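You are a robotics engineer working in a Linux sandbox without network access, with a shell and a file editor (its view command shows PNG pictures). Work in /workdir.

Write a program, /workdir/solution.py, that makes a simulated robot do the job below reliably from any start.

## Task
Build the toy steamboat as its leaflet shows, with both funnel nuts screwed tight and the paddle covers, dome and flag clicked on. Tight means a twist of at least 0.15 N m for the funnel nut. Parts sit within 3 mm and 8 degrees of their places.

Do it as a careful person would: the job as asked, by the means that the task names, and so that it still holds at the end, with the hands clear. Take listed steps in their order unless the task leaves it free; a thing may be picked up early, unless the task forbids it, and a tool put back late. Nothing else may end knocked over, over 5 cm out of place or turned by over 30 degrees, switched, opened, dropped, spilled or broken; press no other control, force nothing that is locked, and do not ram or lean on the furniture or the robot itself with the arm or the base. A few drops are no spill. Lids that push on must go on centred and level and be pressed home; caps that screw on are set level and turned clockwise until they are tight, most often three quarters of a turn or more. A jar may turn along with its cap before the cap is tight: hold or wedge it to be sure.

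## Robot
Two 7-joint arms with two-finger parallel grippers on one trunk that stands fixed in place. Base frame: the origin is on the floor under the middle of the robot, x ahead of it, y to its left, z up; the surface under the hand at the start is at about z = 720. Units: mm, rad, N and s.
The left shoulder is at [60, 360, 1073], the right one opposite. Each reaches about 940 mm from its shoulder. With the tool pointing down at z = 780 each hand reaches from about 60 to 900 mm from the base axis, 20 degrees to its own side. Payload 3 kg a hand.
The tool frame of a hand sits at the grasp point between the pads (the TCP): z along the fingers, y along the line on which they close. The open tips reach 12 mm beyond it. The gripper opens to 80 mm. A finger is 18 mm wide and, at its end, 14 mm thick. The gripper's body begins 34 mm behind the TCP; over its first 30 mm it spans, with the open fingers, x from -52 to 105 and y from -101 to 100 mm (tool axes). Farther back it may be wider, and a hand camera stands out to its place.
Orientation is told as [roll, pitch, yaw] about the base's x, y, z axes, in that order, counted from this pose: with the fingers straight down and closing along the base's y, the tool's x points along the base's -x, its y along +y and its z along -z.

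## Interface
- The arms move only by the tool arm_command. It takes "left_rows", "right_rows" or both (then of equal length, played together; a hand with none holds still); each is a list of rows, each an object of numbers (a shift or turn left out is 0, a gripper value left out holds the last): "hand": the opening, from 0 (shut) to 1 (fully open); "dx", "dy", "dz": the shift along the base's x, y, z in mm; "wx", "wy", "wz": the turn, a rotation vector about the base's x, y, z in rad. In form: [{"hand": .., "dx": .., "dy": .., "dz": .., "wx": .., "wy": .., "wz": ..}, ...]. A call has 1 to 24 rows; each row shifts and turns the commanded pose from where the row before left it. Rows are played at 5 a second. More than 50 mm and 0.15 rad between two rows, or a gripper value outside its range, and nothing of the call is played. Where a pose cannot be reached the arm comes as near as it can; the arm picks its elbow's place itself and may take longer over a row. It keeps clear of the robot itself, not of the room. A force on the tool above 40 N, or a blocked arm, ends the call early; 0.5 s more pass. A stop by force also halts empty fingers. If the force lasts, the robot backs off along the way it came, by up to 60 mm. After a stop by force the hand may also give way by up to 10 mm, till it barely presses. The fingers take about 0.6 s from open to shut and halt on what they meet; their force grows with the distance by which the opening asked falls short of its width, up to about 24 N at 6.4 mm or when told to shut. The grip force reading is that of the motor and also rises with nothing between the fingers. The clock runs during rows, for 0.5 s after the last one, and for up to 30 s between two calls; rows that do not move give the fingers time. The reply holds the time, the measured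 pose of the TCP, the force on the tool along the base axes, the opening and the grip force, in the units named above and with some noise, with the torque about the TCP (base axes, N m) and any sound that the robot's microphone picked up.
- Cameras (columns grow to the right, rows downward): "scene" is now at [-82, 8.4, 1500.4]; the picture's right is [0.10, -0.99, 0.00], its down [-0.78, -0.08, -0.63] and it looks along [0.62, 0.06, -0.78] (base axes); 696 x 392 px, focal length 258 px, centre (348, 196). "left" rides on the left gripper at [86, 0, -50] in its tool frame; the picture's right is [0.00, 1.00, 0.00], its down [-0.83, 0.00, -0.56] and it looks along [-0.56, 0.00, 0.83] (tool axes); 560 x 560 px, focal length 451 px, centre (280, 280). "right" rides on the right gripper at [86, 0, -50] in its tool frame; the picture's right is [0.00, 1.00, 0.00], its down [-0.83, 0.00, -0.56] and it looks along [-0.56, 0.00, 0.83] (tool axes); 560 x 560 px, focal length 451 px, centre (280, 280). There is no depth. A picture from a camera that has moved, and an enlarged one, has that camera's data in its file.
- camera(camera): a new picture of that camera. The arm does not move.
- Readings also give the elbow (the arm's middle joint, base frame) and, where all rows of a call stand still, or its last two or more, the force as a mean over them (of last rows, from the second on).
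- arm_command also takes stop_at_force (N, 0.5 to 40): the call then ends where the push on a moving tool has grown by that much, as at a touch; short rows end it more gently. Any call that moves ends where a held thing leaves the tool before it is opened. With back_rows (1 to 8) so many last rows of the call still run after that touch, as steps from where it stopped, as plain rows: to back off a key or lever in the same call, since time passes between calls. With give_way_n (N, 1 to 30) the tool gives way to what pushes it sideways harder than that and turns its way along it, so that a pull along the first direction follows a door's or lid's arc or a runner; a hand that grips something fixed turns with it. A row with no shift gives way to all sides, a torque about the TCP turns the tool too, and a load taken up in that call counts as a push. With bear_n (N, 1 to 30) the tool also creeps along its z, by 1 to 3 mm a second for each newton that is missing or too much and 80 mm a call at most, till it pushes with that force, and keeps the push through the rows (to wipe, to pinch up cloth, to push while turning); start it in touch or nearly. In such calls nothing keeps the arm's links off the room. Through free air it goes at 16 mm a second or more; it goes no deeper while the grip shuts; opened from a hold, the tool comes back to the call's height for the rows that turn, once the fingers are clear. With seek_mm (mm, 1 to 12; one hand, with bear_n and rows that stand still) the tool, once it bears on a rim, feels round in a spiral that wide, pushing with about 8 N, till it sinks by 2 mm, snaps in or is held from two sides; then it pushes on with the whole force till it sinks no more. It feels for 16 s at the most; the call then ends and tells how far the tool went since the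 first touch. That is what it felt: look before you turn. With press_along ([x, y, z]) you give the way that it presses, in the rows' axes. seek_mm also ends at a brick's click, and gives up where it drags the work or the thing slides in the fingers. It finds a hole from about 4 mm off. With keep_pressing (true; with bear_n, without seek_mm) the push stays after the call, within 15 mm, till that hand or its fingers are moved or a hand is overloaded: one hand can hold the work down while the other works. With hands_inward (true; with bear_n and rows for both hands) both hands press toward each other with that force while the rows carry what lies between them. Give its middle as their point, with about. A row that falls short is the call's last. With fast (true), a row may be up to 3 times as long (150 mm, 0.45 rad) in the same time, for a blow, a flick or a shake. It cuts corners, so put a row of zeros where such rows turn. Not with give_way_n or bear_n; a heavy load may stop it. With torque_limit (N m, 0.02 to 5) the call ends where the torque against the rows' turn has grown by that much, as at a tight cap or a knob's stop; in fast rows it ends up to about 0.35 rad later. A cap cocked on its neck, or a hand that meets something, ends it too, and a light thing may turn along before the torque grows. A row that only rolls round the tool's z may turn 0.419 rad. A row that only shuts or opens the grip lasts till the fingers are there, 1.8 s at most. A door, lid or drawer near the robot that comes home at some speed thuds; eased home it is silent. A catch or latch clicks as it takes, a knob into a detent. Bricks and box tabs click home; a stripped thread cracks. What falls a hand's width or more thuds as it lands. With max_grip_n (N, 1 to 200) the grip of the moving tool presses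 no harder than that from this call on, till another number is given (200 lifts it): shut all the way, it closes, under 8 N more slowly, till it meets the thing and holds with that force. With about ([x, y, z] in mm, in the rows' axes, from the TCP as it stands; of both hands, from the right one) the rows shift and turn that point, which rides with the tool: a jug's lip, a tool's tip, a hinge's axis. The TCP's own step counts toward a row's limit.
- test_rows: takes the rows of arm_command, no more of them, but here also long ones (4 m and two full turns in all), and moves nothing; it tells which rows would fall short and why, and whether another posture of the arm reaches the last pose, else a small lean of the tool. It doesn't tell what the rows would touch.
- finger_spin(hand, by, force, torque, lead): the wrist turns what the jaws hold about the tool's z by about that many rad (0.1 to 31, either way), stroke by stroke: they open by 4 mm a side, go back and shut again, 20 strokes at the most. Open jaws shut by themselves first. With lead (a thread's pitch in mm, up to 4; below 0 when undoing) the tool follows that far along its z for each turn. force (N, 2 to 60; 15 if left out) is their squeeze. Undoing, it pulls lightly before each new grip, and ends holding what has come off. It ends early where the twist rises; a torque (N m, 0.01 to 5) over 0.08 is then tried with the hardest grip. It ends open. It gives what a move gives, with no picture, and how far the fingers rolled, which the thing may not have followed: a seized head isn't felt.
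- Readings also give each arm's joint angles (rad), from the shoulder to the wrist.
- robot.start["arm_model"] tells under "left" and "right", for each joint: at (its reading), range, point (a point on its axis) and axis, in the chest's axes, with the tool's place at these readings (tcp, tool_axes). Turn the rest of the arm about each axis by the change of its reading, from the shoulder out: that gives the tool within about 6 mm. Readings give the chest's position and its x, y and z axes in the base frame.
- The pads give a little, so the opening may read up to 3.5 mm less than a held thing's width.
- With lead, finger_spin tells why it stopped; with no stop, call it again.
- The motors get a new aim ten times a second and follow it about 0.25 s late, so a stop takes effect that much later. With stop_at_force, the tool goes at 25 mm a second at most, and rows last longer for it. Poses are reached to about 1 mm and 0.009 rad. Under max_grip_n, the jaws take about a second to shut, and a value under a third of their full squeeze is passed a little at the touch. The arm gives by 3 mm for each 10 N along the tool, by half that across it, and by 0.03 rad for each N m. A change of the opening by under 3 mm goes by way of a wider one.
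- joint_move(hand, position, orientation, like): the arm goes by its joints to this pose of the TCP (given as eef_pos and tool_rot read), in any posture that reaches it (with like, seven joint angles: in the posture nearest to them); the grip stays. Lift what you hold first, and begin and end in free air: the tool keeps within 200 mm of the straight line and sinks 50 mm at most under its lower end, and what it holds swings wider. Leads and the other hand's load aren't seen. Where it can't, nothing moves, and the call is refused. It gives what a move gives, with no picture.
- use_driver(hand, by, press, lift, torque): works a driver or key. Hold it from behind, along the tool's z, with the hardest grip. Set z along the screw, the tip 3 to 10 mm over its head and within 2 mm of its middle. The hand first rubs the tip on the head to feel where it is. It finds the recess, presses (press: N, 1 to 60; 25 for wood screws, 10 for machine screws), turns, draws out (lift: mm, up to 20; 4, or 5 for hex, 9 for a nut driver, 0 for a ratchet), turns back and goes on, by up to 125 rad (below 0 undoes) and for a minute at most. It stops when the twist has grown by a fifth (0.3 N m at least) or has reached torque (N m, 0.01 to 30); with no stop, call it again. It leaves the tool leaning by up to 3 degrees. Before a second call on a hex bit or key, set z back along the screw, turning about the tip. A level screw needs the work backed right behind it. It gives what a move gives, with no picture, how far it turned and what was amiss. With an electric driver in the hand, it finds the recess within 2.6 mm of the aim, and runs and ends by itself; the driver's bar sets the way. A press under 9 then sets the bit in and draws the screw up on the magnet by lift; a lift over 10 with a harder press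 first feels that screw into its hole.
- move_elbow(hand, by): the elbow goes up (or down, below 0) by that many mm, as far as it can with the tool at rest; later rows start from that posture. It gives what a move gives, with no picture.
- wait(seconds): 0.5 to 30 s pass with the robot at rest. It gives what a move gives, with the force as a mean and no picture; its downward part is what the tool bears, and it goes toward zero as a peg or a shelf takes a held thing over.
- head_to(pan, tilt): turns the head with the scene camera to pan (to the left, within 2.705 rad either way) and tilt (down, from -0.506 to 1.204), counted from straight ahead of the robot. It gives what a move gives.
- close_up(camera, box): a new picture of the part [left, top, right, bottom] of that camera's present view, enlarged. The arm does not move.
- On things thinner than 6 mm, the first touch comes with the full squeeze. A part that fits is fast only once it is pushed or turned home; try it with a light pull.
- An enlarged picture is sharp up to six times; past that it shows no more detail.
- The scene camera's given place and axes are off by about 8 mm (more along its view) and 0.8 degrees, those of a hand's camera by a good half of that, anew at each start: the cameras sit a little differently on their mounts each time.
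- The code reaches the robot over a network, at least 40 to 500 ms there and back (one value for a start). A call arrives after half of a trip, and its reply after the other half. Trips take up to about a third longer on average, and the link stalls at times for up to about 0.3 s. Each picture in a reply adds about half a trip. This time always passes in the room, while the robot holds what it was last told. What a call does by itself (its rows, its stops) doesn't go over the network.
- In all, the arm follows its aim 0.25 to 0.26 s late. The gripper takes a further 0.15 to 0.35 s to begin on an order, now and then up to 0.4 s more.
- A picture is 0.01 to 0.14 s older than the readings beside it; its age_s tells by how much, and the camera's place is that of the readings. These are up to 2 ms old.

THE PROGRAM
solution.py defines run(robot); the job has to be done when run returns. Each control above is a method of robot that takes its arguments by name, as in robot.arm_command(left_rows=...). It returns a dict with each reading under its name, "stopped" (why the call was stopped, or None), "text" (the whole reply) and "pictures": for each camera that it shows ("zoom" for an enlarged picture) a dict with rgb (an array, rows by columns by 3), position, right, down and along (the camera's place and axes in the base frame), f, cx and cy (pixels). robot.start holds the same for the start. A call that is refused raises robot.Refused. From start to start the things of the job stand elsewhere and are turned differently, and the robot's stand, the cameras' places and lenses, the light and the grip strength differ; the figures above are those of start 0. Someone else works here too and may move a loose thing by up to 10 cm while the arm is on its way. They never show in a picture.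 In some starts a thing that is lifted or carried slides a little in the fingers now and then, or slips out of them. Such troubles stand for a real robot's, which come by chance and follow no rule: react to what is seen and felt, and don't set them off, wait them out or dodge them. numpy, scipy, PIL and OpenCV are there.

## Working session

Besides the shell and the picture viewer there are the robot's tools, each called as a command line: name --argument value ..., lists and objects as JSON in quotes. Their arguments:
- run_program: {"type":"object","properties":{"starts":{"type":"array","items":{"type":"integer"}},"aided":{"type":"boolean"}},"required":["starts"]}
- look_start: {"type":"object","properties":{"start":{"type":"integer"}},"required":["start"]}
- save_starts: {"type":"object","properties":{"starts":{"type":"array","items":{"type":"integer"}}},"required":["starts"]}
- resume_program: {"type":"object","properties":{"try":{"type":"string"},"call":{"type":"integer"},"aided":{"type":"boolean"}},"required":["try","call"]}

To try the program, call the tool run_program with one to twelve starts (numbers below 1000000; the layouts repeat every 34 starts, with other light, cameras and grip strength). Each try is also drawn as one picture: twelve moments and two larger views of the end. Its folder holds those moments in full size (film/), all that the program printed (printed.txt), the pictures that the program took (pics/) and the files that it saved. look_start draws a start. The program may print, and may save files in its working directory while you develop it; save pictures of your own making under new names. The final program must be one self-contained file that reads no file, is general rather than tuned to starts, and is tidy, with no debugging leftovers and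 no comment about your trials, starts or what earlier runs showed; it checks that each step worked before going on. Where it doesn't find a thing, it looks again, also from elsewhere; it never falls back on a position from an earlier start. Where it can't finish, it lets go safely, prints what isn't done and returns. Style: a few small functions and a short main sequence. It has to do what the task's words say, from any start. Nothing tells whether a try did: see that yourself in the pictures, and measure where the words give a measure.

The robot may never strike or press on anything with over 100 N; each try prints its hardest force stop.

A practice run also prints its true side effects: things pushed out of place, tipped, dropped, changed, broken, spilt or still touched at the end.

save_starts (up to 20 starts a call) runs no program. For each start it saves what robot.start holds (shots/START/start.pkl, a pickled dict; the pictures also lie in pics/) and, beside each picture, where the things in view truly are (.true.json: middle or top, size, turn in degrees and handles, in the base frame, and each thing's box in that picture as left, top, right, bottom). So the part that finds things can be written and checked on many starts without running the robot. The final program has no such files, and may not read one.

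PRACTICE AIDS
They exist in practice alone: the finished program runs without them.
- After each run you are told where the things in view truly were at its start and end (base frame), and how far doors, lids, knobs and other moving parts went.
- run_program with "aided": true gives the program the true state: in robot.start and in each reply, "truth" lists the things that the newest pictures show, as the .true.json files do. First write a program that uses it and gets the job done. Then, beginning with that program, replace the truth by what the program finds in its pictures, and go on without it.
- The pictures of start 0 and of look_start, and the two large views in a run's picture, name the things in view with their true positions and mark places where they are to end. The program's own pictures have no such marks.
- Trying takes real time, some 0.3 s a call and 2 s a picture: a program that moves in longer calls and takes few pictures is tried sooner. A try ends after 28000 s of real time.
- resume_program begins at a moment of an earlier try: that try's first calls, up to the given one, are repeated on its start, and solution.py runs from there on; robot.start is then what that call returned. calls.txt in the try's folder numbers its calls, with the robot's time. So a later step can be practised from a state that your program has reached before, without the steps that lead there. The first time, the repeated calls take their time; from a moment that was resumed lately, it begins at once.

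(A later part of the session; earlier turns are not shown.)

```bash
cd /workdir; ls; wc -l src/*.py dev/*.py; cat build.sh
```

```text
build.sh
dev
m.png
m2.png
mont.py
pics
runs
shots
solution.py
src
start0
tab.py
   196 src/a_geom.py
   170 src/b_kit.py
   369 src/c_see.py
   154 src/d_arm.py
   151 src/e_plan.py
   429 src/f_job.py
    54 dev/ba.py
    12 dev/c1.py
    13 dev/c2.py
    11 dev/c3.py
    10 dev/c4.py
    19 dev/cases.py
   176 dev/eng.py
    14 dev/fix.py
    24 dev/fix2.py
     9 dev/h1.py
   110 dev/hook.py
    27 dev/k1.py
    39 dev/lib.py
    14 dev/lm.py
    46 dev/meas.py
   113 dev/mock.py
    16 dev/p1.py
    22 dev/p2.py
     9 dev/probe1.py
    14 dev/s1.py
    33 dev/s2.py
    17 dev/s3.py
    11 dev/s4.py
    28 dev/s5.py
     8 dev/t1.py
    16 dev/t2.py
    46 dev/t3.py
    26 dev/t4.py
    39 dev/t5.py
    32 dev/t6.py
    12 dev/w1.py
    41 dev/xbase.py
  2530 total
#!/bin/bash
# build.sh final | build.sh dev [to] | build.sh resume RUN_DIR SEAT [to]
cd /workdir; cat src/*.py > solution.py
[ "$1" = final ] && exit
if [ "$1" = resume ]; then
  printf '\n_STATE="%s"\n_FROM,_TO=%s,%s\n' "$(base64 -w0 runs/$2/state$(printf %02d $3).pkl)" $3 ${4:-99} >> solution.py; grep "^== seat $3 " runs/$2/log.txt
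else printf '\n_STATE=None\n_FROM,_TO=0,%s\n' ${2:-99} >> solution.py; fi
cat dev/hook.py >> solution.py
```

```bash
cd /workdir; cat src/a_geom.py src/b_kit.py
```

```text
"""Builds the toy steamboat.

Every part has a small mesh model that is fitted to the edges and colours of the pictures. All places are told in
the hull's frame (x to the bow, z up, origin on the deck in the ballast ring), to which each camera is calibrated.
The hand's frame has its origin at the TCP, z toward the wrist, y along the jaws and the camera on its -x side.
"""
from copy import copy
from dataclasses import dataclass
from functools import cache, cached_property
from itertools import chain, cycle, product

import cv2
import numpy as np
from numpy.linalg import inv, norm
from scipy.spatial import cKDTree
from scipy.spatial.transform import Rotation

# ---------------------------------------------------------------- poses and meshes

UP = np.array([0.0, 0.0, 1.0])


def pose(p=(0, 0, 0), R=np.eye(3)):
    T = np.eye(4)
    T[:3, :3], T[:3, 3] = R, p
    return T


def shift(x=0, y=0, z=0):
    return pose((x, y, z))


def turn(axis, degrees):
    return pose(R=Rotation.from_euler(axis, degrees, degrees=True).as_matrix())


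def nudge(step):
    """The pose of a shift and a rotation vector."""
    return pose(step[:3], Rotation.from_rotvec(step[3:]).as_matrix())


def step_of(T):
    return np.r_[T[:3, 3], Rotation.from_matrix(T[:3, :3]).as_rotvec()]


def apart(A, B):
    """The distance of two poses, a degree counting as a mm."""
    return norm(step_of(inv(A) @ B) * [1, 1, 1, 57, 57, 57])


def apply(T, points):
    return np.asarray(points, float) @ T[:3, :3].T + T[:3, 3]


def unit(v):
    return v / (norm(v, axis=-1, keepdims=True) + 1e-12)


def angle(a, b):
    return np.degrees(np.arccos(np.clip(a @ b, -1, 1)))


def lean_of(T):
    """The rotation vector that takes the vertical to the pose's z."""
    return unit(np.array([-T[1, 2], T[0, 2], 0])) * np.arccos(np.clip(T[2, 2], -1, 1))


def about(point, T):
    """The move T, made about a point instead of the origin."""
    return pose(point) @ T @ pose(-point)


def loft(rings, paints):
    """Triangles, and their paints, between successive closed rings of points."""
    paints = [paints] * len(rings) if isinstance(paints, str) else paints
    faces, colours = [], []
    for a, b, paint in zip(rings, rings[1:], paints):
        a2, b2 = np.roll(a, -1, 0), np.roll(b, -1, 0)
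        faces += [np.stack([a, a2, b2], 1), np.stack([a, b2, b], 1)]
        colours += [paint] * 2 * len(a)
    return np.concatenate(faces), np.array(colours)


def lathe(profile, paints, x=0, y=0, sides=24):
    a = np.arange(sides) * 2 * np.pi / sides
    k = 2 / (1 + np.cos(np.pi / sides))
    return loft([np.c_[x + k * r * np.cos(a), y + k * r * np.sin(a), np.full(sides, z)] for r, z in profile], paints)


def post(x, y, r, z0, z1, paint, chamfer=1.0):
    return lathe([(r, z0), (r, z1 - chamfer), (r - chamfer, z1), (0, z1)], paint, x, y, 16)


def ring(x, y, outer, inner, z0, z1, paint):
    return lathe([(inner, z0), (outer, z0), (outer, z1), (inner, z1), (inner, z0)], paint, x, y)


def prism(outline, z0, z1, paints):
    outline = np.array(outline, float)
    middle = outline * 0 + outline.mean(0)
    levels = (middle, z0), (outline, z0), (outline, z1), (middle, z1)
    return loft([np.c_[corners, np.full(len(corners), z)] for corners, z in levels], paints)


def box(x0, x1, y0, y1, z0, z1, paints):
    return prism([(x0, y0), (x1, y0), (x1, y1), (x0, y1)], z0, z1, paints)


def rounded(x, y, r):
    """The outline of a rectangle with round corners."""
    corners = enumerate([(x - r, y - r), (r - x, y - r), (r - x, r - y), (x - r, r - y)])
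    return [(u + r * np.cos(a), v + r * np.sin(a)) for k, (u, v) in corners for a in (k + np.arange(4) / 3) * np.pi / 2]


def ball(centre, radii, paint, sides=18):
    a = np.linspace(0, np.pi, sides // 2 + 1)
    faces, paints = lathe(list(zip(np.sin(a), -np.cos(a))), paint, sides=sides)
    return faces * radii + centre, paints


def moved(piece, T):
    return apply(T, piece[0]), piece[1]


class Shape:
    """A painted triangle mesh."""

    def __init__(self, *pieces):
        faces, paints, edges = [], [], []
        for triangles, colours in pieces:
            solid = norm(np.cross(triangles[:, 1] - triangles[:, 0], triangles[:, 2] - triangles[:, 0]), axis=1) > 1e-6
            owner = {}
            for i, corners in enumerate(np.round(triangles[solid], 4) + 0.0, len(faces)):
                for k in range(3):
                    a, b = tuple(corners[k]), tuple(corners[k - 2])
                    if (b, a) in owner:
                        edges.append((a, b, i, owner[b, a]))
                    owner[a, b] = i
            faces += list(triangles[solid])
            paints += list(colours[solid])
        self.faces, self.paints = np.array(faces), np.array(paints)
        spans = np.cross(self.faces[:, 1] - self.faces[:, 0], self.faces[:, 2] - self.faces[:, 0])
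        self.normals, self.areas = unit(spans), norm(spans, axis=1) / 2
        self.ends, self.sides = np.array([e[:2] for e in edges]), np.array([e[2:] for e in edges])
        i, j = self.sides.T
        self.sharp = ((self.normals[i] * self.normals[j]).sum(1) < 0.75) | (self.paints[i] != self.paints[j])
        self.corners = np.unique(self.faces.reshape(-1, 3).round(3), axis=0)
        self.middle = (self.corners.min(0) + self.corners.max(0)) / 2
        self.radius = norm(self.corners - self.middle, axis=1).max()

    def spots(self, count):
        """Points spread evenly over the surface, and the faces that they lie on."""
        n = np.arange(count) + 0.5
        face = np.searchsorted(np.cumsum(self.areas), n / count * self.areas.sum())
        u, v = np.sqrt(n * 0.7548777 % 1)[:, None], (n * 0.5698403 % 1)[:, None]
        a, b, c = self.faces[face].transpose(1, 0, 2)
        return a + u * (b - a) + u * v * (c - b), face

    @cached_property
    def probes(self):
        return self.spots(160)

    @cached_property
    def cloud(self):
        """Points on the faces and along the sharp edges, some 4 mm apart."""
        edges = [np.linspace(a, b, int(norm(b - a) / 4) + 2)[1:] for a, b in self.ends[self.sharp]]
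        return np.concatenate([self.spots(int(self.areas.sum() / 25))[0], *edges])

    def facing(self, eye):
        return ((eye - self.faces[:, 0]) * self.normals).sum(1) > 0

    def hides(self, eye, points):
        """Which of the points the shape hides from the eye."""
        front = self.facing(eye)
        faces, rays = (self.faces[front] - eye).astype(np.float32), (points - eye).astype(np.float32)
        walls = np.cross(np.roll(faces, -1, 1), faces)
        i, j = np.nonzero((rays @ walls[:, 0].T >= 0) & (rays @ walls[:, 1].T >= 0) & (rays @ walls[:, 2].T >= 0))
        normals = self.normals[front][j]
        share = (faces[j, 0] * normals).sum(1) / (rays[i] * normals).sum(1)
        hidden = np.zeros(len(points), bool)
        hidden[i[(1 - share) * norm(rays[i], axis=1) > 0.8]] = True
        return hidden

    def outline(self, eye, count):
        """Points on the edges that the eye sees, and the directions of these edges."""
        a, b = self.facing(eye)[self.sides].T
        ends = self.ends[(a != b) | (self.sharp & a)]
        way = ends[:, 1] - ends[:, 0]
        length = norm(np.cross(way, unit(ends[:, 0] - eye)), axis=1) + 1e-9
        along = (np.arange(count) + 0.5) / count * length.sum()
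        k = np.searchsorted(np.cumsum(length), along)
        points = ends[k, 1] - way[k] * ((np.cumsum(length)[k] - along) / length[k])[:, None]
        seen = ~self.hides(eye, points)
        return points[seen], unit(way[k][seen])


# ---------------------------------------------------------------- the kit

ON_EDGE = turn("x", 90)
TABLE, BOARD = -44.0, -35.0
BOARD_SPAN = (-254, 325.5, -249, 92)
WHEEL_STANDS = [(-210, -128), (-210, -208)]
# Level surfaces that a part can rest on above the table: x0, x1, y0, y1, z.
FLOORS = [(*BOARD_SPAN, BOARD), (-104, 150, -50, 50, 0), (150, 185, -22, 22, 0), (-42, 42, -82, 82, 0),
          (-12, 82, -236, -199, -27.5)]
FLOORS += [(x - 28, x + 28, y - 9, y + 9, -29) for x, y in WHEEL_STANDS]


def hull_shape():
    half = [(-106.7, 22), (-98.6, 40), (-79.7, 50), (95.5, 50), (135, 43), (170.5, 26.8), (195, 4.9)]
    pieces = [prism([(x, -y) for x, y in half] + half[::-1], -1.5, 0, "deck"),
              ring(0, 0, 18, 14.4, 0, 5.5, "red"), ring(132, 0, 15, 11.4, 0, 5.5, "red"),
              ring(173, 0, 10, 6.6, 0, 13.6, "red"),
              post(-82, 0, 6.4, 0, 36, "white"), post(83, 0, 7.2, 0, 20, "white")]
    for side in (1, -1):
        walls = [(42, 50.1, 81.8, -28), (42, 50.1, 81.8, 0), (28.2, 56.7, 75.9, 0), (28.2, 56.7, 75.9, -28)]
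        rings = [np.array([(-x, a, z), (x, a, z), (x, b, z), (-x, b, z)]) * [side, side, 1] for x, a, b, z in walls]
        pieces += [loft(rings, "red"), post(29 * side, 0, 3.9, 0, 82, "white")]
        pieces += [post(x, 66 * side, 2.5, 0, 8, "red", 0.7) for x in (-36, 36)]
    return pieces


def board_shape():
    x0, x1, y0, y1 = BOARD_SPAN
    middle, x, y = np.array([x0 + x1, y0 + y1]) / 2, (x1 - x0) / 2, (y1 - y0) / 2
    return [prism(rounded(x, y, 12) + middle, TABLE, BOARD, "wood"),
            prism(rounded(x - 5.5, y - 5.5, 7) + middle, BOARD - 0.5, BOARD + 0.02, "grey")]


def holders_shape():
    pieces = [ring(286, 52, 10, 6.6, BOARD, -23, "wood"), post(294, -11, 3.8, BOARD, -28, "wood")]
    pieces += [box(x - 3, x + 3, -235.5, -199.5, BOARD, -28, "wood") for x in (-8.4, 78.5)]
    for (x, y), side in product(WHEEL_STANDS, (1, -1)):
        pieces.append(box(x - 28, x + 28, *sorted((y + 9.4 * side, y + 15.5 * side)), BOARD, 0.5, "wood"))
    return pieces


def cover_shape():
    def arch(radius, height, half_width):
        start = np.arcsin(1 - height / radius)
        a = np.linspace(start, np.pi - start, 13)
        outline = np.c_[radius * np.cos(a), radius * (np.sin(a) - 1) + height]
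        return moved(prism(outline, -half_width, half_width, "white"), ON_EDGE)
    ears = [ring(x, 0, 6.7, 2.9, 0, 5.5, "white") for x in (-36, 36)]
    return Shape(arch(30.2, 23.6, 15.5), arch(30.22, 23.62, 13.1), moved(arch(16.5, 11.1, 15.55), shift(z=2.5)), *ears)


def slab_shape(x, y, corner, height, paint):
    """A slab with a hole for each stud."""
    holes = [lathe([(0, -0.02), (4.7, -0.02), (4.7, height + 0.02), (0, height + 0.02)], "black", u, 0, 16)
             for u in (-29, 29)]
    return Shape(prism(rounded(x, y, corner), 0, height, paint), *holes)


def buoy_shape(paint):
    a = np.linspace(0, 2 * np.pi, 13) + np.pi / 12
    r, z = (np.sign(u) * abs(u) ** 0.48 for u in (np.sin(a), -np.cos(a)))
    return Shape(lathe(list(zip(12.43 + 5.17 * r, 5.5 + 5.5 * z)), paint))


def pinches(width, *heights, azimuths=(0,)):
    """Places for the middle of the pads' ends, the better ones first: y is the line of the jaws, z the way up."""
    return [(shift(z=z) @ turn("z", a), width) for z in heights for a in azimuths]


@dataclass(eq=False)
class Kind:
    """A sort of thing. It looks the same at `spins` turns about its z (0: at all), and upside down if it flips.

    Homes are the poses in which the board has holders for it.
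    """
    name: str
    paint: str
    shape: Shape
    pinches: tuple = ()
    spins: int = 0
    flips: bool = False
    homes: tuple = ()


HULL = Kind("hull", "deck", Shape(*hull_shape()), spins=1)
PLATE, HOLDERS = Shape(*board_shape()), Shape(*holders_shape())
FIXTURES = Shape(*hull_shape(), *board_shape(), *holders_shape())
LEAFLET = Kind("leaflet", "paper", Shape(
    moved(prism([(0, 0), (150, 0), (150, 260)], -212, 212, "paper"), turn("xz", (90, 90)))), spins=1)
CABIN = Kind("cabin", "white", slab_shape(50, 26, 2, 27.5, "white"), pinches(52, 22, 14, 25) +
             [(shift(x, 0, 23), 52) for x in (-15, 15, -30, 30)], spins=2)
ROOF = Kind("roof", "blue", slab_shape(53.75, 27.85, 5.7, 7.8, "blue"), pinches(55.7, 5.2), spins=2, flips=True,
            homes=[shift(35.5, -217, -27.5)])
HOUSE = Kind("wheelhouse", "white", Shape(lathe(
    [(0, 20), (7.8, 20), (7.8, 0), (19, 0), (19, 26), (19, 35.5), (19, 42), (6, 42), (6, 47), (5, 48), (0, 48)],
    ["white"] * 4 + ["teal"] + ["white"] * 5)), pinches(38, 30, 35, 22))
COVER = Kind("paddle cover", "white", cover_shape(),
             pinches(31, 9, 14, 18) + [(shift(x, 0, 5), 13.4) for x in (-42, 42)], spins=2)
WHEEL = Kind("paddle wheel", "green", Shape(
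    *[lathe([(0, -z), (r, -z), (r, z), (0, z)], "green", sides=32) for r, z in ((23, 8), (23.02, 6.3))],
    lathe([(0, -14), (2.5, -14), (2.5, 14), (0, 14)], "steel", sides=10)),
    [(shift(y=14) @ inv(ON_EDGE), 16), (np.eye(4), 46)], flips=True,
    homes=[shift(x, y, -5.4) @ ON_EDGE for x, y in WHEEL_STANDS])
DOME = Kind("dome", "blue", Shape(lathe(
    [(0, 7), (6.3, 7), (6.3, 0), (21.8, 0), (21.8, 9)] +
    [(20.8 * np.cos(a), 9 + 9 * np.sin(a)) for a in np.radians([0, 20, 38, 55, 72, 90])], "blue", sides=32)),
    pinches(43.6, 5.5))
FUNNEL = Kind("funnel", "yellow", Shape(lathe(
    [(4.55, 0), (11.9, 0), (11.9, 12.5), (11.9, 20), (11.9, 33.3), (6, 33.3), (4.55, 31.8), (4.55, 0)],
    ["yellow", "yellow", "red"] + ["yellow"] * 4)), pinches(23.8, 20, 25, 14), flips=True)
DUCK = Kind("duck", "yellow", Shape(
    lathe([(0, 0), (10.8, 0), (10.8, 10), (0, 10)], "yellow"), ball((-1, 0, 18), (15, 12.6, 11), "yellow"),
    ball((5, 0, 33), (8.8, 8.8, 8.8), "yellow"), ball((14.3, 0, 32), (5.2, 4.7, 1.9), "orange", 10)),
    pinches(25.2, 14, 18) + pinches(26.5, 17, azimuths=(30, -30)) + pinches(29.3, 17, azimuths=(60, -60, 90)), spins=1)
NUT = Kind("funnel nut", "black", Shape(ring(0, 0, 14.8, 4.3, 0, 14, "black")), pinches(29.6, 6.5), flips=True)
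BUOYS = [Kind(paint + " lifebuoy", paint, buoy_shape(paint), pinches(35.2, 5.5), flips=True)
         for paint in ("orange", "white", "purple")]
FLAG = Kind("flag", "red", Shape(
    lathe([(0, 12), (4.1, 12), (4.1, 0), (7.9, 0), (7.9, 20), (4.7, 23), (0, 23)], "red", sides=16),
    moved(prism([(-31.7, 12.3), (-6, 3.2), (-6, 21)], -0.75, 0.75, "red"), ON_EDGE)),
    pinches(15.8, 8, 14, azimuths=(0, 20, -20)) + [(shift(-11.9, 0, 12) @ turn("z", 90), 39.6)], spins=1)
MAST = Kind("mast", "brown", Shape(lathe(
    [(0, 0), (5.85, 0), (5.85, 66), (3.8, 66), (3.8, 77), (2.8, 78), (0, 78)], "brown", sides=16)),
    pinches(11.7, 48, 56, 60), homes=[shift(286, 52, BOARD)])
BALLAST = Kind("ballast", "steel", Shape(lathe([(0, 0), (13.5, 0), (13.5, 21.1), (12.6, 22), (0, 22)], "steel")),
               pinches(27, 20.5, 12), flips=True)
# The plainest things come first, so that they are not taken for later ones.
SEARCH_ORDER = [CABIN, ROOF, HOUSE, COVER, WHEEL, DOME, FUNNEL, DUCK, NUT, MAST, *BUOYS, FLAG, BALLAST]


@dataclass(eq=False)
class Seat:
    """Where a part belongs. It meets its mate `lead` mm higher, and may be let go up to `slide` mm higher."""
    kind: Kind
    T: np.ndarray
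    lead: float
    slide: float = 0
    fastening: str = ""


# In the leaflet's order.
SEATS = [Seat(BALLAST, shift(), 5.5, slide=12),
         *[Seat(WHEEL, shift(0, y, -5.8) @ ON_EDGE, 30, slide=4) for y in (66, -66)],
         *[Seat(COVER, shift(0, y), 19, fastening="click") for y in (66, -66)],
         Seat(CABIN, shift(), 82, slide=20),
         Seat(ROOF, shift(z=27.5), 54.5, slide=10),
         *[Seat(FUNNEL, shift(x, 0, 35.3), 46.7, slide=10) for x in (-29, 29)],
         *[Seat(NUT, shift(x, 0, 68.6), 13.4, fastening="screw") for x in (-29, 29)],
         Seat(HOUSE, shift(83), 20, slide=8),
         Seat(DUCK, shift(132), 5.5),
         Seat(MAST, shift(173), 13.6),
         Seat(DOME, shift(83, 0, 42), 6, fastening="click"),
         Seat(FLAG, shift(173, 0, 66), 12, fastening="click"),
         *[Seat(buoy, shift(-82, 0, 11 * k), 36 - 11 * k, slide=28 - 11 * k) for k, buoy in enumerate(BUOYS)]]

# Hue and its spread in degrees, then the ranges of saturation and of brightness.
PAINTS = dict(yellow=(42, 7, 0.62, 1, 0.25, 2), orange=(22, 6, 0.62, 1, 0.3, 2), brown=(23, 6, 0.52, 0.8, 0.12, 0.52),
              red=(2, 13, 0.48, 1, 0.12, 2), green=(135, 30, 0.3, 1, 0.05, 2), blue=(220, 10, 0.3, 1, 0.15, 2),
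              teal=(200, 12, 0.2, 1, 0.15, 2), purple=(282, 22, 0.28, 1, 0.1, 2), black=(0, 180, 0, 0.45, 0, 0.39),
              white=(0, 180, 0, 0.17, 0.72, 2), paper=(0, 180, 0, 0.2, 0.6, 2), steel=(0, 180, 0, 0.2, 0.25, 2),
              deck=(38, 9, 0.22, 0.42, 0.72, 2))


def floor_under(points):
    z = np.full(len(points), TABLE)
    for x0, x1, y0, y1, level in FLOORS:
        z[(points[:, 0] > x0) & (points[:, 0] < x1) & (points[:, 1] > y0) & (points[:, 1] < y1)] = level
    return z
```

```bash
cd /workdir; cat src/c_see.py
```

```text
# ---------------------------------------------------------------- seeing

SURE, LIKELY = 0.52, 0.25  # scores of a sighting
LEVEL = (1, 1, 1, 0.05, 0.05, 1)  # the freedoms of a thing that keeps its lean


class Camera:
    """One camera, with the corrections that make its pictures agree with the hull."""

    def __init__(self, robot, name, frame):
        self.robot, self.name = robot, name
        self.frame, self.mount, self.lens, self.tint = frame, np.eye(4), 1.0, np.ones(3)
        self.offset = np.zeros(3)  # from the place that a picture tells to the one that the arm's reading gives

    def look(self):
        return View(self, self.robot.camera(camera=self.name)["pictures"][self.name])

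    def close_up(self, view, points):
        """An enlarged picture of the part of the view that holds these points."""
        pixels = np.clip(view.pixel(points), 0, view.size)
        corners = [float(u) for u in (*pixels.min(0), *pixels.max(0))]
        return View(self, self.robot.close_up(camera=self.name, box=corners)["pictures"]["zoom"])

    def calibrate(self, views, shape, reaches):
        """Fits the hull's place, the camera's mount and its lens; returns the share of edges that agree."""
        sigma = np.r_[[50] * 3, [0.2] * 3, [6] * 3, [0.012] * 3, 0.004]
        for reach in reaches:
            rows = []
            for view in views:
                points, pixels, across = view.outline(shape, np.eye(4), 700)
                own, push, seen = view.jacobian(np.eye(4), points, across)
                J = np.c_[own, -push, -np.cross(seen, push), ((pixels - view.centre) * across).sum(1)]
                rows.append(view.evidence(J, points, pixels, across, reach))
            step, support = align(rows, reach, np.r_[np.zeros(6), step_of(self.mount), self.lens - 1], sigma)
            self.frame, self.mount = self.frame @ nudge(step[:6]), self.mount @ nudge(step[6:12])
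            self.lens *= 1 + step[12]
        return support

    def balance(self, views):
        """Sets the white balance and the gain by the grey board."""
        grid = np.array(list(product(range(-230, 310, 15), range(-230, 80, 15), [BOARD])))
        grid = grid[floor_under(grid) == BOARD]
        colour = np.median(np.concatenate([sample(v.rgb, v.pixel(grid[v.sees(grid)])) for v in views]), 0)
        self.tint = 135 / colour


def strongest(finds):
    """Tuples that begin with a score, the best first."""
    return sorted(finds, key=lambda find: -find[0])


def sample(image, pixels):
    """The image's values at these pixels, and zero outside of it."""
    values = cv2.remap(image, pixels.reshape(-1, pixels.shape[-2], 2).astype(np.float32), None, cv2.INTER_LINEAR)
    return values.reshape(pixels.shape[:-1] + image.shape[2:])


class View:
    """A picture; blockers are the shapes, with their poses, that may hide things in it."""

    def __init__(self, camera, picture):
        axes = np.array([picture["right"], picture["down"], picture["along"]]).T
        self.camera, self.told = camera, pose(picture["position"], Rotation.from_matrix(axes).as_matrix())
        self.told_f, self.centre = picture["f"], np.array([picture["cx"], picture["cy"]]) - 0.5
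        self.rgb, self.size = picture["rgb"], np.array(picture["rgb"].shape[1::-1])
        self.blockers, self.maps = [], {}

    @property
    def T(self):
        return inv(self.camera.frame) @ pose(self.camera.offset) @ self.told @ self.camera.mount

    @property
    def f(self):
        return self.told_f * self.camera.lens

    def eye(self, T=np.eye(4)):
        return (inv(T) @ self.T)[:3, 3]

    def pixel(self, points):
        q = apply(inv(self.T), points)
        return q[..., :2] / np.maximum(q[..., 2:], 1) * self.f + self.centre

    def ground(self, pixels, z):
        """Where the rays of these pixels meet the level z."""
        rays = np.insert((np.asarray(pixels) - self.centre) / self.f, 2, 1, axis=-1) @ self.T[:3, :3].T
        return self.eye() + rays * (z - self.eye()[2]) / np.minimum(rays[..., 2:], -1e-3)

    def scale(self, points):
        """Pixels to the mm."""
        return self.f / np.maximum(apply(inv(self.T), points)[..., 2], 10)

    def margin(self, point):
        pixel = self.pixel(point)
        return np.minimum(pixel, self.size - pixel).min()

    def sees(self, points):
        pixels = self.pixel(points)
        seen = ((pixels > 2) & (pixels < self.size - 3)).all(1)
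        for shape, T in self.blockers:
            rays, middle = unit(points - self.eye()), apply(T, shape.middle) - self.eye()
            near = seen & (norm(np.cross(rays, middle), axis=1) < shape.radius)
            if near.any():
                seen[near] = ~shape.hides(self.eye(T), apply(inv(T), points[near]))
        return seen

    def outline(self, shape, T, count):
        """The shape's edge points that this view shows, their pixels and the directions across them."""
        points, ways = shape.outline(self.eye(T), count)
        seen = self.sees(apply(T, points))
        points, ways = points[seen], ways[seen]
        pixels = self.pixel(apply(T, points))
        return points, pixels, unit(self.pixel(apply(T, points + 0.1 * ways)) - pixels)[:, ::-1] * [1, -1]

    def jacobian(self, T, points, across):
        """Pixel shifts across the edges for small moves of a thing in its own frame, and along the camera's axes."""
        M = inv(self.T) @ T
        seen = apply(M, points)
        push = np.c_[across, -(across * seen[:, :2]).sum(1) / seen[:, 2]] * self.f / seen[:, 2:]
        own = push @ M[:3, :3]
        return np.c_[own, np.cross(points, own)], push, seen

    @cached_property
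    def slopes(self):
        image = cv2.GaussianBlur(np.sqrt(self.rgb.astype(np.float32) * 255), (0, 0), 1.2)
        return [cv2.Sobel(image, -1, 1 - k, k, scale=0.15) for k in (0, 1)]

    @cached_property
    def colours(self):
        image = cv2.GaussianBlur(self.rgb, (0, 0), 0.8) * (self.camera.tint / 255).astype(np.float32)
        return cv2.split(cv2.cvtColor(image, cv2.COLOR_RGB2HSV))

    def likeness(self, paint):
        """How like the paint each pixel is, from 0 to 1."""
        if paint not in self.maps:
            (h, s, v), (hue, spread, s0, s1, v0, v1) = self.colours, PAINTS[paint]
            misses = [(abs((h - hue + 180) % 360 - 180) - spread) / 4, (s0 - s) / 0.08, (s - s1) / 0.08,
                      (v0 - v) / 0.08, (v - v1) / 0.08]
            self.maps[paint] = np.clip(1 - np.max(misses, 0), 0, 1)
        return self.maps[paint]

    def unexplained(self):
        """A mask of the pixels that show no blocker, but for the floors among them."""
        mask = np.ones(self.size[::-1], np.uint8)
        for shape, T in self.blockers:
            faces = apply(T, shape.faces)
            pixels = np.round(self.pixel(faces)).astype(np.int32)
            for i in np.argsort(faces[:, :, 2].min(1)):
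                cv2.fillConvexPoly(mask, pixels[i], int(shape.paints[i] in ("grey", "deck")))
        return cv2.erode(mask, np.ones((7, 7)))

    def contrast(self, pixels, across):
        """How strong the picture's edges are across these directions, and how clean (0 to 1)."""
        gx, gy = (sample(slope, pixels) for slope in self.slopes)
        nx, ny = across[..., :1].astype(np.float32), across[..., 1:].astype(np.float32)
        power = norm(gx * nx + gy * ny, axis=-1)
        clean = np.maximum(power - 1.5 * norm(gx * ny - gy * nx, axis=-1), 0) ** 2
        return power, clean / (clean + 4)

    def evidence(self, J, points, pixels, across, reach):
        """For each edge point, in mm: its row of J, the offsets of the best picture edges, their strengths, a pixel."""
        size = 1 / self.scale(points)[:, None]
        if not len(points):
            return J, np.zeros((0, 4)), np.zeros((0, 4)), size
        steps = np.arange(-(span := int(max(2.5 * reach / np.median(size), 2)) + 2), span + 1)
        power, clean = self.contrast(pixels[:, None] + steps[:, None] * across[:, None], across[:, None])
        a, b, c = power[:, :-2], power[:, 1:-1], power[:, 2:]
        strength = clean[:, 1:-1] * ((b > a) & (b >= c))
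        offset = steps[1:-1] + np.clip((c - a) / (2 * (2 * b - a - c) + 1e-6), -1, 1)
        best = np.argsort(-strength, 1)[:, :4]
        return J * size, np.take_along_axis(offset, best, 1) * size, np.take_along_axis(strength, best, 1), size


def align(rows, reach, drift, sigma):
    """The step that lays edge points on the picture edges near them, and the share of them that then agree.

    The parameters are held to where they began (drift is how far they have come) by their standard deviations.
    """
    J, offset, strength, size = (np.concatenate(column) for column in zip(*rows))
    step = np.zeros(len(drift))
    if len(J) < 10:
        return step, 0.0
    hold = (np.median(size) / sigma) ** 2 * len(J) / 50
    for width in np.geomspace(reach, reach / 2.5, 6):
        gap = offset - (J @ step)[:, None]
        near = strength * np.exp(-0.5 * (gap / np.maximum(width, 0.7 * size)) ** 2)
        total = near.sum(1) + 1e-9
        weight, gap = total / (total + 0.25), (near * gap).sum(1) / total
        step += np.linalg.solve((J.T * weight) @ J + np.diag(hold), J.T @ (weight * gap) - hold * (drift + step))
    return step, weight.mean()


def fit(views, shape, T, reaches, sigma, pivot=None):
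    """Moves a shape from pose T on to the pictures' edges; returns the share of edges that agree, and its pose.

    Sigma tells how freely it shifts along and turns about the axes of a pivot. By default these are the hull's
    axes at the shape's middle.
    """
    start, pivot = T, pose(shape.middle, T[:3, :3].T) if pivot is None else pivot
    for reach in reaches:
        rows = []
        for view in views:
            points, pixels, across = view.outline(shape, T, 200)
            J = view.jacobian(T @ pivot, apply(inv(pivot), points), across)[0]
            rows.append(view.evidence(J, apply(T, points), pixels, across, reach))
        step, support = align(rows, reach, step_of(inv(start @ pivot) @ T @ pivot), np.array(sigma))
        T = T @ pivot @ nudge(step) @ inv(pivot)
    return support, T


def pin_down(views, shape, T):
    """Fits a shape to near views from two sides. What is nearly level is taken for level, if that fits as well."""
    support, T = fit(views, shape, T, (4, 2.5, 1.5, 0.8, 0.5), (4, 4, 4, 0.15, 0.15, 0.15))
    lean = lean_of(T)
    spare = (norm(lean) + np.pi / 4) % (np.pi / 2) - np.pi / 4
    if abs(spare) < 0.2:
        level = about(apply(T, shape.middle), nudge(np.r_[0, 0, 0, -spare * unit(lean)])) @ T
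        flat, level = fit(views, shape, level, (1.5, 0.8, 0.5), (3, 3, 3, 1e-4, 1e-4, 0.15))
        if flat > support - (0.03 if abs(spare) > 0.08 else 0.07):
            return flat, level
    return support, T


def score(view, kind, T, shifts=np.zeros((1, 2))):
    """How well the picture shows the thing at pose T, for each of some shifts in pixels."""
    shape, eye = kind.shape, view.eye(T)
    points, faces = shape.probes
    normals, paints = shape.normals[faces], shape.paints[faces]
    # White and steel walls take the colour of their surroundings.
    telling = ~np.isin(paints, ("white", "steel")) | (normals @ T[2, :3] > 0.6)
    seen = telling & ((unit(eye - points) * normals).sum(1) > 0.2)
    seen[seen] = ~shape.hides(eye, points[seen])
    whole = seen.sum()
    seen[seen] = view.sees(apply(T, points[seen]))
    _, rim, across = view.outline(shape, T, 70)
    if len(rim) < 10 or seen.sum() < max(3, 0.3 * whole):
        return np.zeros(len(shifts))
    inside = view.pixel(apply(T, points)) + shifts[:, None]
    colour = sum(sample(view.likeness(paint), inside[:, seen & (paints == paint)]).sum(1)
                 for paint in set(paints[seen])) / seen.sum()
    corners, ways = view.pixel(apply(T, shape.corners)), np.c_[np.cos(np.arange(19) / 3), np.sin(np.arange(19) / 3)]
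    halo = corners[(corners @ ways.T).argmax(0)] + ways * 3 * view.scale(T[:3, 3])
    edges = view.contrast(rim + shifts[:, None], across)[1].mean(1)
    spill = 1 - edges if kind.paint == "steel" else sample(view.likeness(kind.paint), halo + shifts[:, None]).mean(1)
    return colour * (1 - spill) * (0.3 + edges) / 1.3 * (seen.sum() / whole) ** 0.25


def seeds(view, kind):
    """Unexplained patches of the kind's paint and size, as (strength, view, pixel)."""
    patch = view.likeness(kind.paint) * view.unexplained()
    if kind.paint == "steel":
        odd = cv2.absdiff(view.rgb, cv2.medianBlur(view.rgb, 75)) * view.camera.tint
        patch = patch * np.clip(odd.max(2) / 20 - 0.6, 0, 1)
    size = 0.17 * np.sqrt(kind.shape.areas.sum()) * view.scale(view.ground(view.size / 2, BOARD))
    k = min(1, 3 / size)
    small = cv2.resize(patch, None, fx=k, fy=k, interpolation=cv2.INTER_AREA)
    blob = cv2.GaussianBlur(small, (0, 0), size * k) - cv2.GaussianBlur(small, (0, 0), 2 * size * k)
    rows, columns = np.nonzero((blob == cv2.dilate(blob, np.ones((7, 7)))) & (blob > 0.02))
    pixels = (np.c_[columns, rows] + 0.5) / k - 0.5
    on_table = (abs(view.ground(pixels, BOARD)[:, :2] - [30, 20]) < [540, 315]).all(1)
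    margin = np.minimum(np.minimum(pixels, view.size - pixels).min(1) / (4 * size), 1)
    return [(s, view, p) for s, p in zip((blob[rows, columns] * margin)[on_table], pixels[on_table])]


def attitudes(kind):
    """The ways that a loose part may lie: first the level ones, then leaning, on its side and upside down."""
    spins = range(0, 360 // kind.spins, 30) if kind.spins else [0]
    rolls = range(0, 360 // kind.spins, 45) if kind.spins else [0]
    others = [turn("zxz", (roll, 25, way)) for roll in rolls for way in range(0, 360, 90)]
    others += [turn("zxz", (roll, 90, way)) for roll in rolls for way in range(0, 360 >> kind.flips, 30)]
    others += [turn("xz", (180, spin)) for spin in spins if not kind.flips]
    return [turn("z", spin) for spin in spins], others


def rest(view, shape, attitude, pixel):
    """The pose of a shape that stands on the floor with its middle at the pixel."""
    R = attitude[:3, :3]
    corners = (shape.corners - shape.middle) @ R.T
    foot = corners[corners[:, 2] < corners[:, 2].min() + 3].mean(0)
    for level in sorted({TABLE, *(floor[4] for floor in FLOORS)}, reverse=True):
        middle = view.ground(pixel, level - corners[:, 2].min())
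        if floor_under((middle + foot)[None])[0] >= level:
            return pose(middle - R @ shape.middle, R)


def recognise(view, kind, poses, loose=(1, 1, 1, 1, 1, 1)):
    """Slides the poses over the picture and fits the best of them; returns the best score and pose."""
    shape, found, bare = kind.shape, [], copy(view)
    bare.blockers = []
    for T in poses:
        middle = apply(T, shape.middle)
        shifts = np.array(list(product(np.linspace(-0.6, 0.6, 11), repeat=2))) * shape.radius * view.scale(middle)
        scores = score(bare, kind, T, shifts)
        place = view.ground(view.pixel(middle) + shifts[scores.argmax()], middle[2])
        found.append((scores.max(), pose(place - middle) @ T))
    found = strongest(found)
    reaches, fitted = np.geomspace(shape.radius / 7, 0.6, 5), [(0, poses[0])]
    for first, T in found[:4]:
        if first > max(0.1, 0.7 * found[0][0]):
            support, T = fit([view], shape, T, reaches, np.repeat([min(shape.radius / 4, 30), 0.25], 3) * loose)
            fitted.append((score(view, kind, T)[0] * np.sqrt(support), T))
    return strongest(fitted)[0]


def identify(view, kind, pixel):
    """The score and the pose of the part that best explains the picture round a pixel."""
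    shape = kind.shape
    level, others = ([rest(view, shape, A, pixel) for A in group] for group in attitudes(kind))
    best, T = recognise(view, kind, level, LEVEL)
    if best < SURE + 0.15:
        other, U = recognise(view, kind, others)
        if other * (0.75 if U[2, 2] < -0.5 else 0.93) > best:
            best, T = other, U
    # The floor tells the distance better than the size does.
    return best, rest(view, shape, T, view.pixel(apply(T, shape.middle)))


def search(views, kind, count):
    """The likeliest places of so many parts of this kind in the views, as (score, pose)."""
    shape, tried, found = kind.shape, [], []
    for home in kind.homes:
        view = max(views, key=lambda v: v.margin(apply(home, shape.middle)))
        _, T = fit([view], shape, home, (3, 2, 1.2), (1, 1, 0.5, 0.03, 0.03, 0.03))
        found.append((score(view, kind, T)[0] * 1.3, T))
    patches = strongest(seed for view in views for seed in seeds(view, kind))
    for strength, view, pixel in patches:
        place = view.ground(pixel, BOARD + 10)
        sure = [apply(T, shape.middle) for s, T in found if s > SURE]
        if len(sure) >= count or len(tried) == 8 or strength < patches[0][0] / 8:
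            break
        if all(norm(place - p) > 12 for p in tried) and all(norm(place - p) > shape.radius for p in sure):
            tried.append(place)
            found.append(identify(view, kind, pixel))
    kept = []
    for s, T in strongest(found):
        if s > LIKELY and all(norm(apply(T - U, shape.middle)) > 0.7 * shape.radius for _, U in kept):
            kept.append((s, T))
    return kept[:count]


def locate(views, kind, T):
    """The pose of a part in near views from two sides, at about T or elsewhere in them; None if it isn't there."""
    def guesses():
        yield [T, recognise(view, kind, [T], LEVEL)[1]]
        yield [U for v in views for _, U in search([v], kind, 1)]

    view, found = views[-1], []
    for poses in guesses():
        for support, U in (pin_down(views, kind.shape, guess) for guess in poses):
            found.append((support + min(max(score(v, kind, U)[0] for v in views), 0.6) / 2, U))
        best, U = strongest(found)[0]
        if best > 0.72:
            break
    return U if best > 0.5 else None


def grasp_seen(view, kind, hand, grasp):
    """The hand's pose in the frame of the part that it holds, which may have slid since it was `grasp`."""
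    def fitted(slip):
        return fit([view], kind.shape, hand @ slip @ inv(grasp), (2, 1.2, 0.8, 0.5, 0.3), freedom, grasp)

    freedom = (2, 0.3, 2, 0.01, 0.03, 0.05 if kind.spins == 1 else 0.01)
    support, T = fitted(np.eye(4))
    slips = [shift(z=-mm) @ turn("y", a) for mm, a in product((0, 3, 6), (0, 10, -10))][1:]
    best, U = strongest(map(fitted, slips))[0]
    T = U if best > support + 0.05 else T
    unseen = 0 if kind.spins else step_of(grasp @ inv(hand) @ T)[5]  # A round part may as well not have turned.
    return turn("z", np.degrees(unseen)) @ inv(T) @ hand
```

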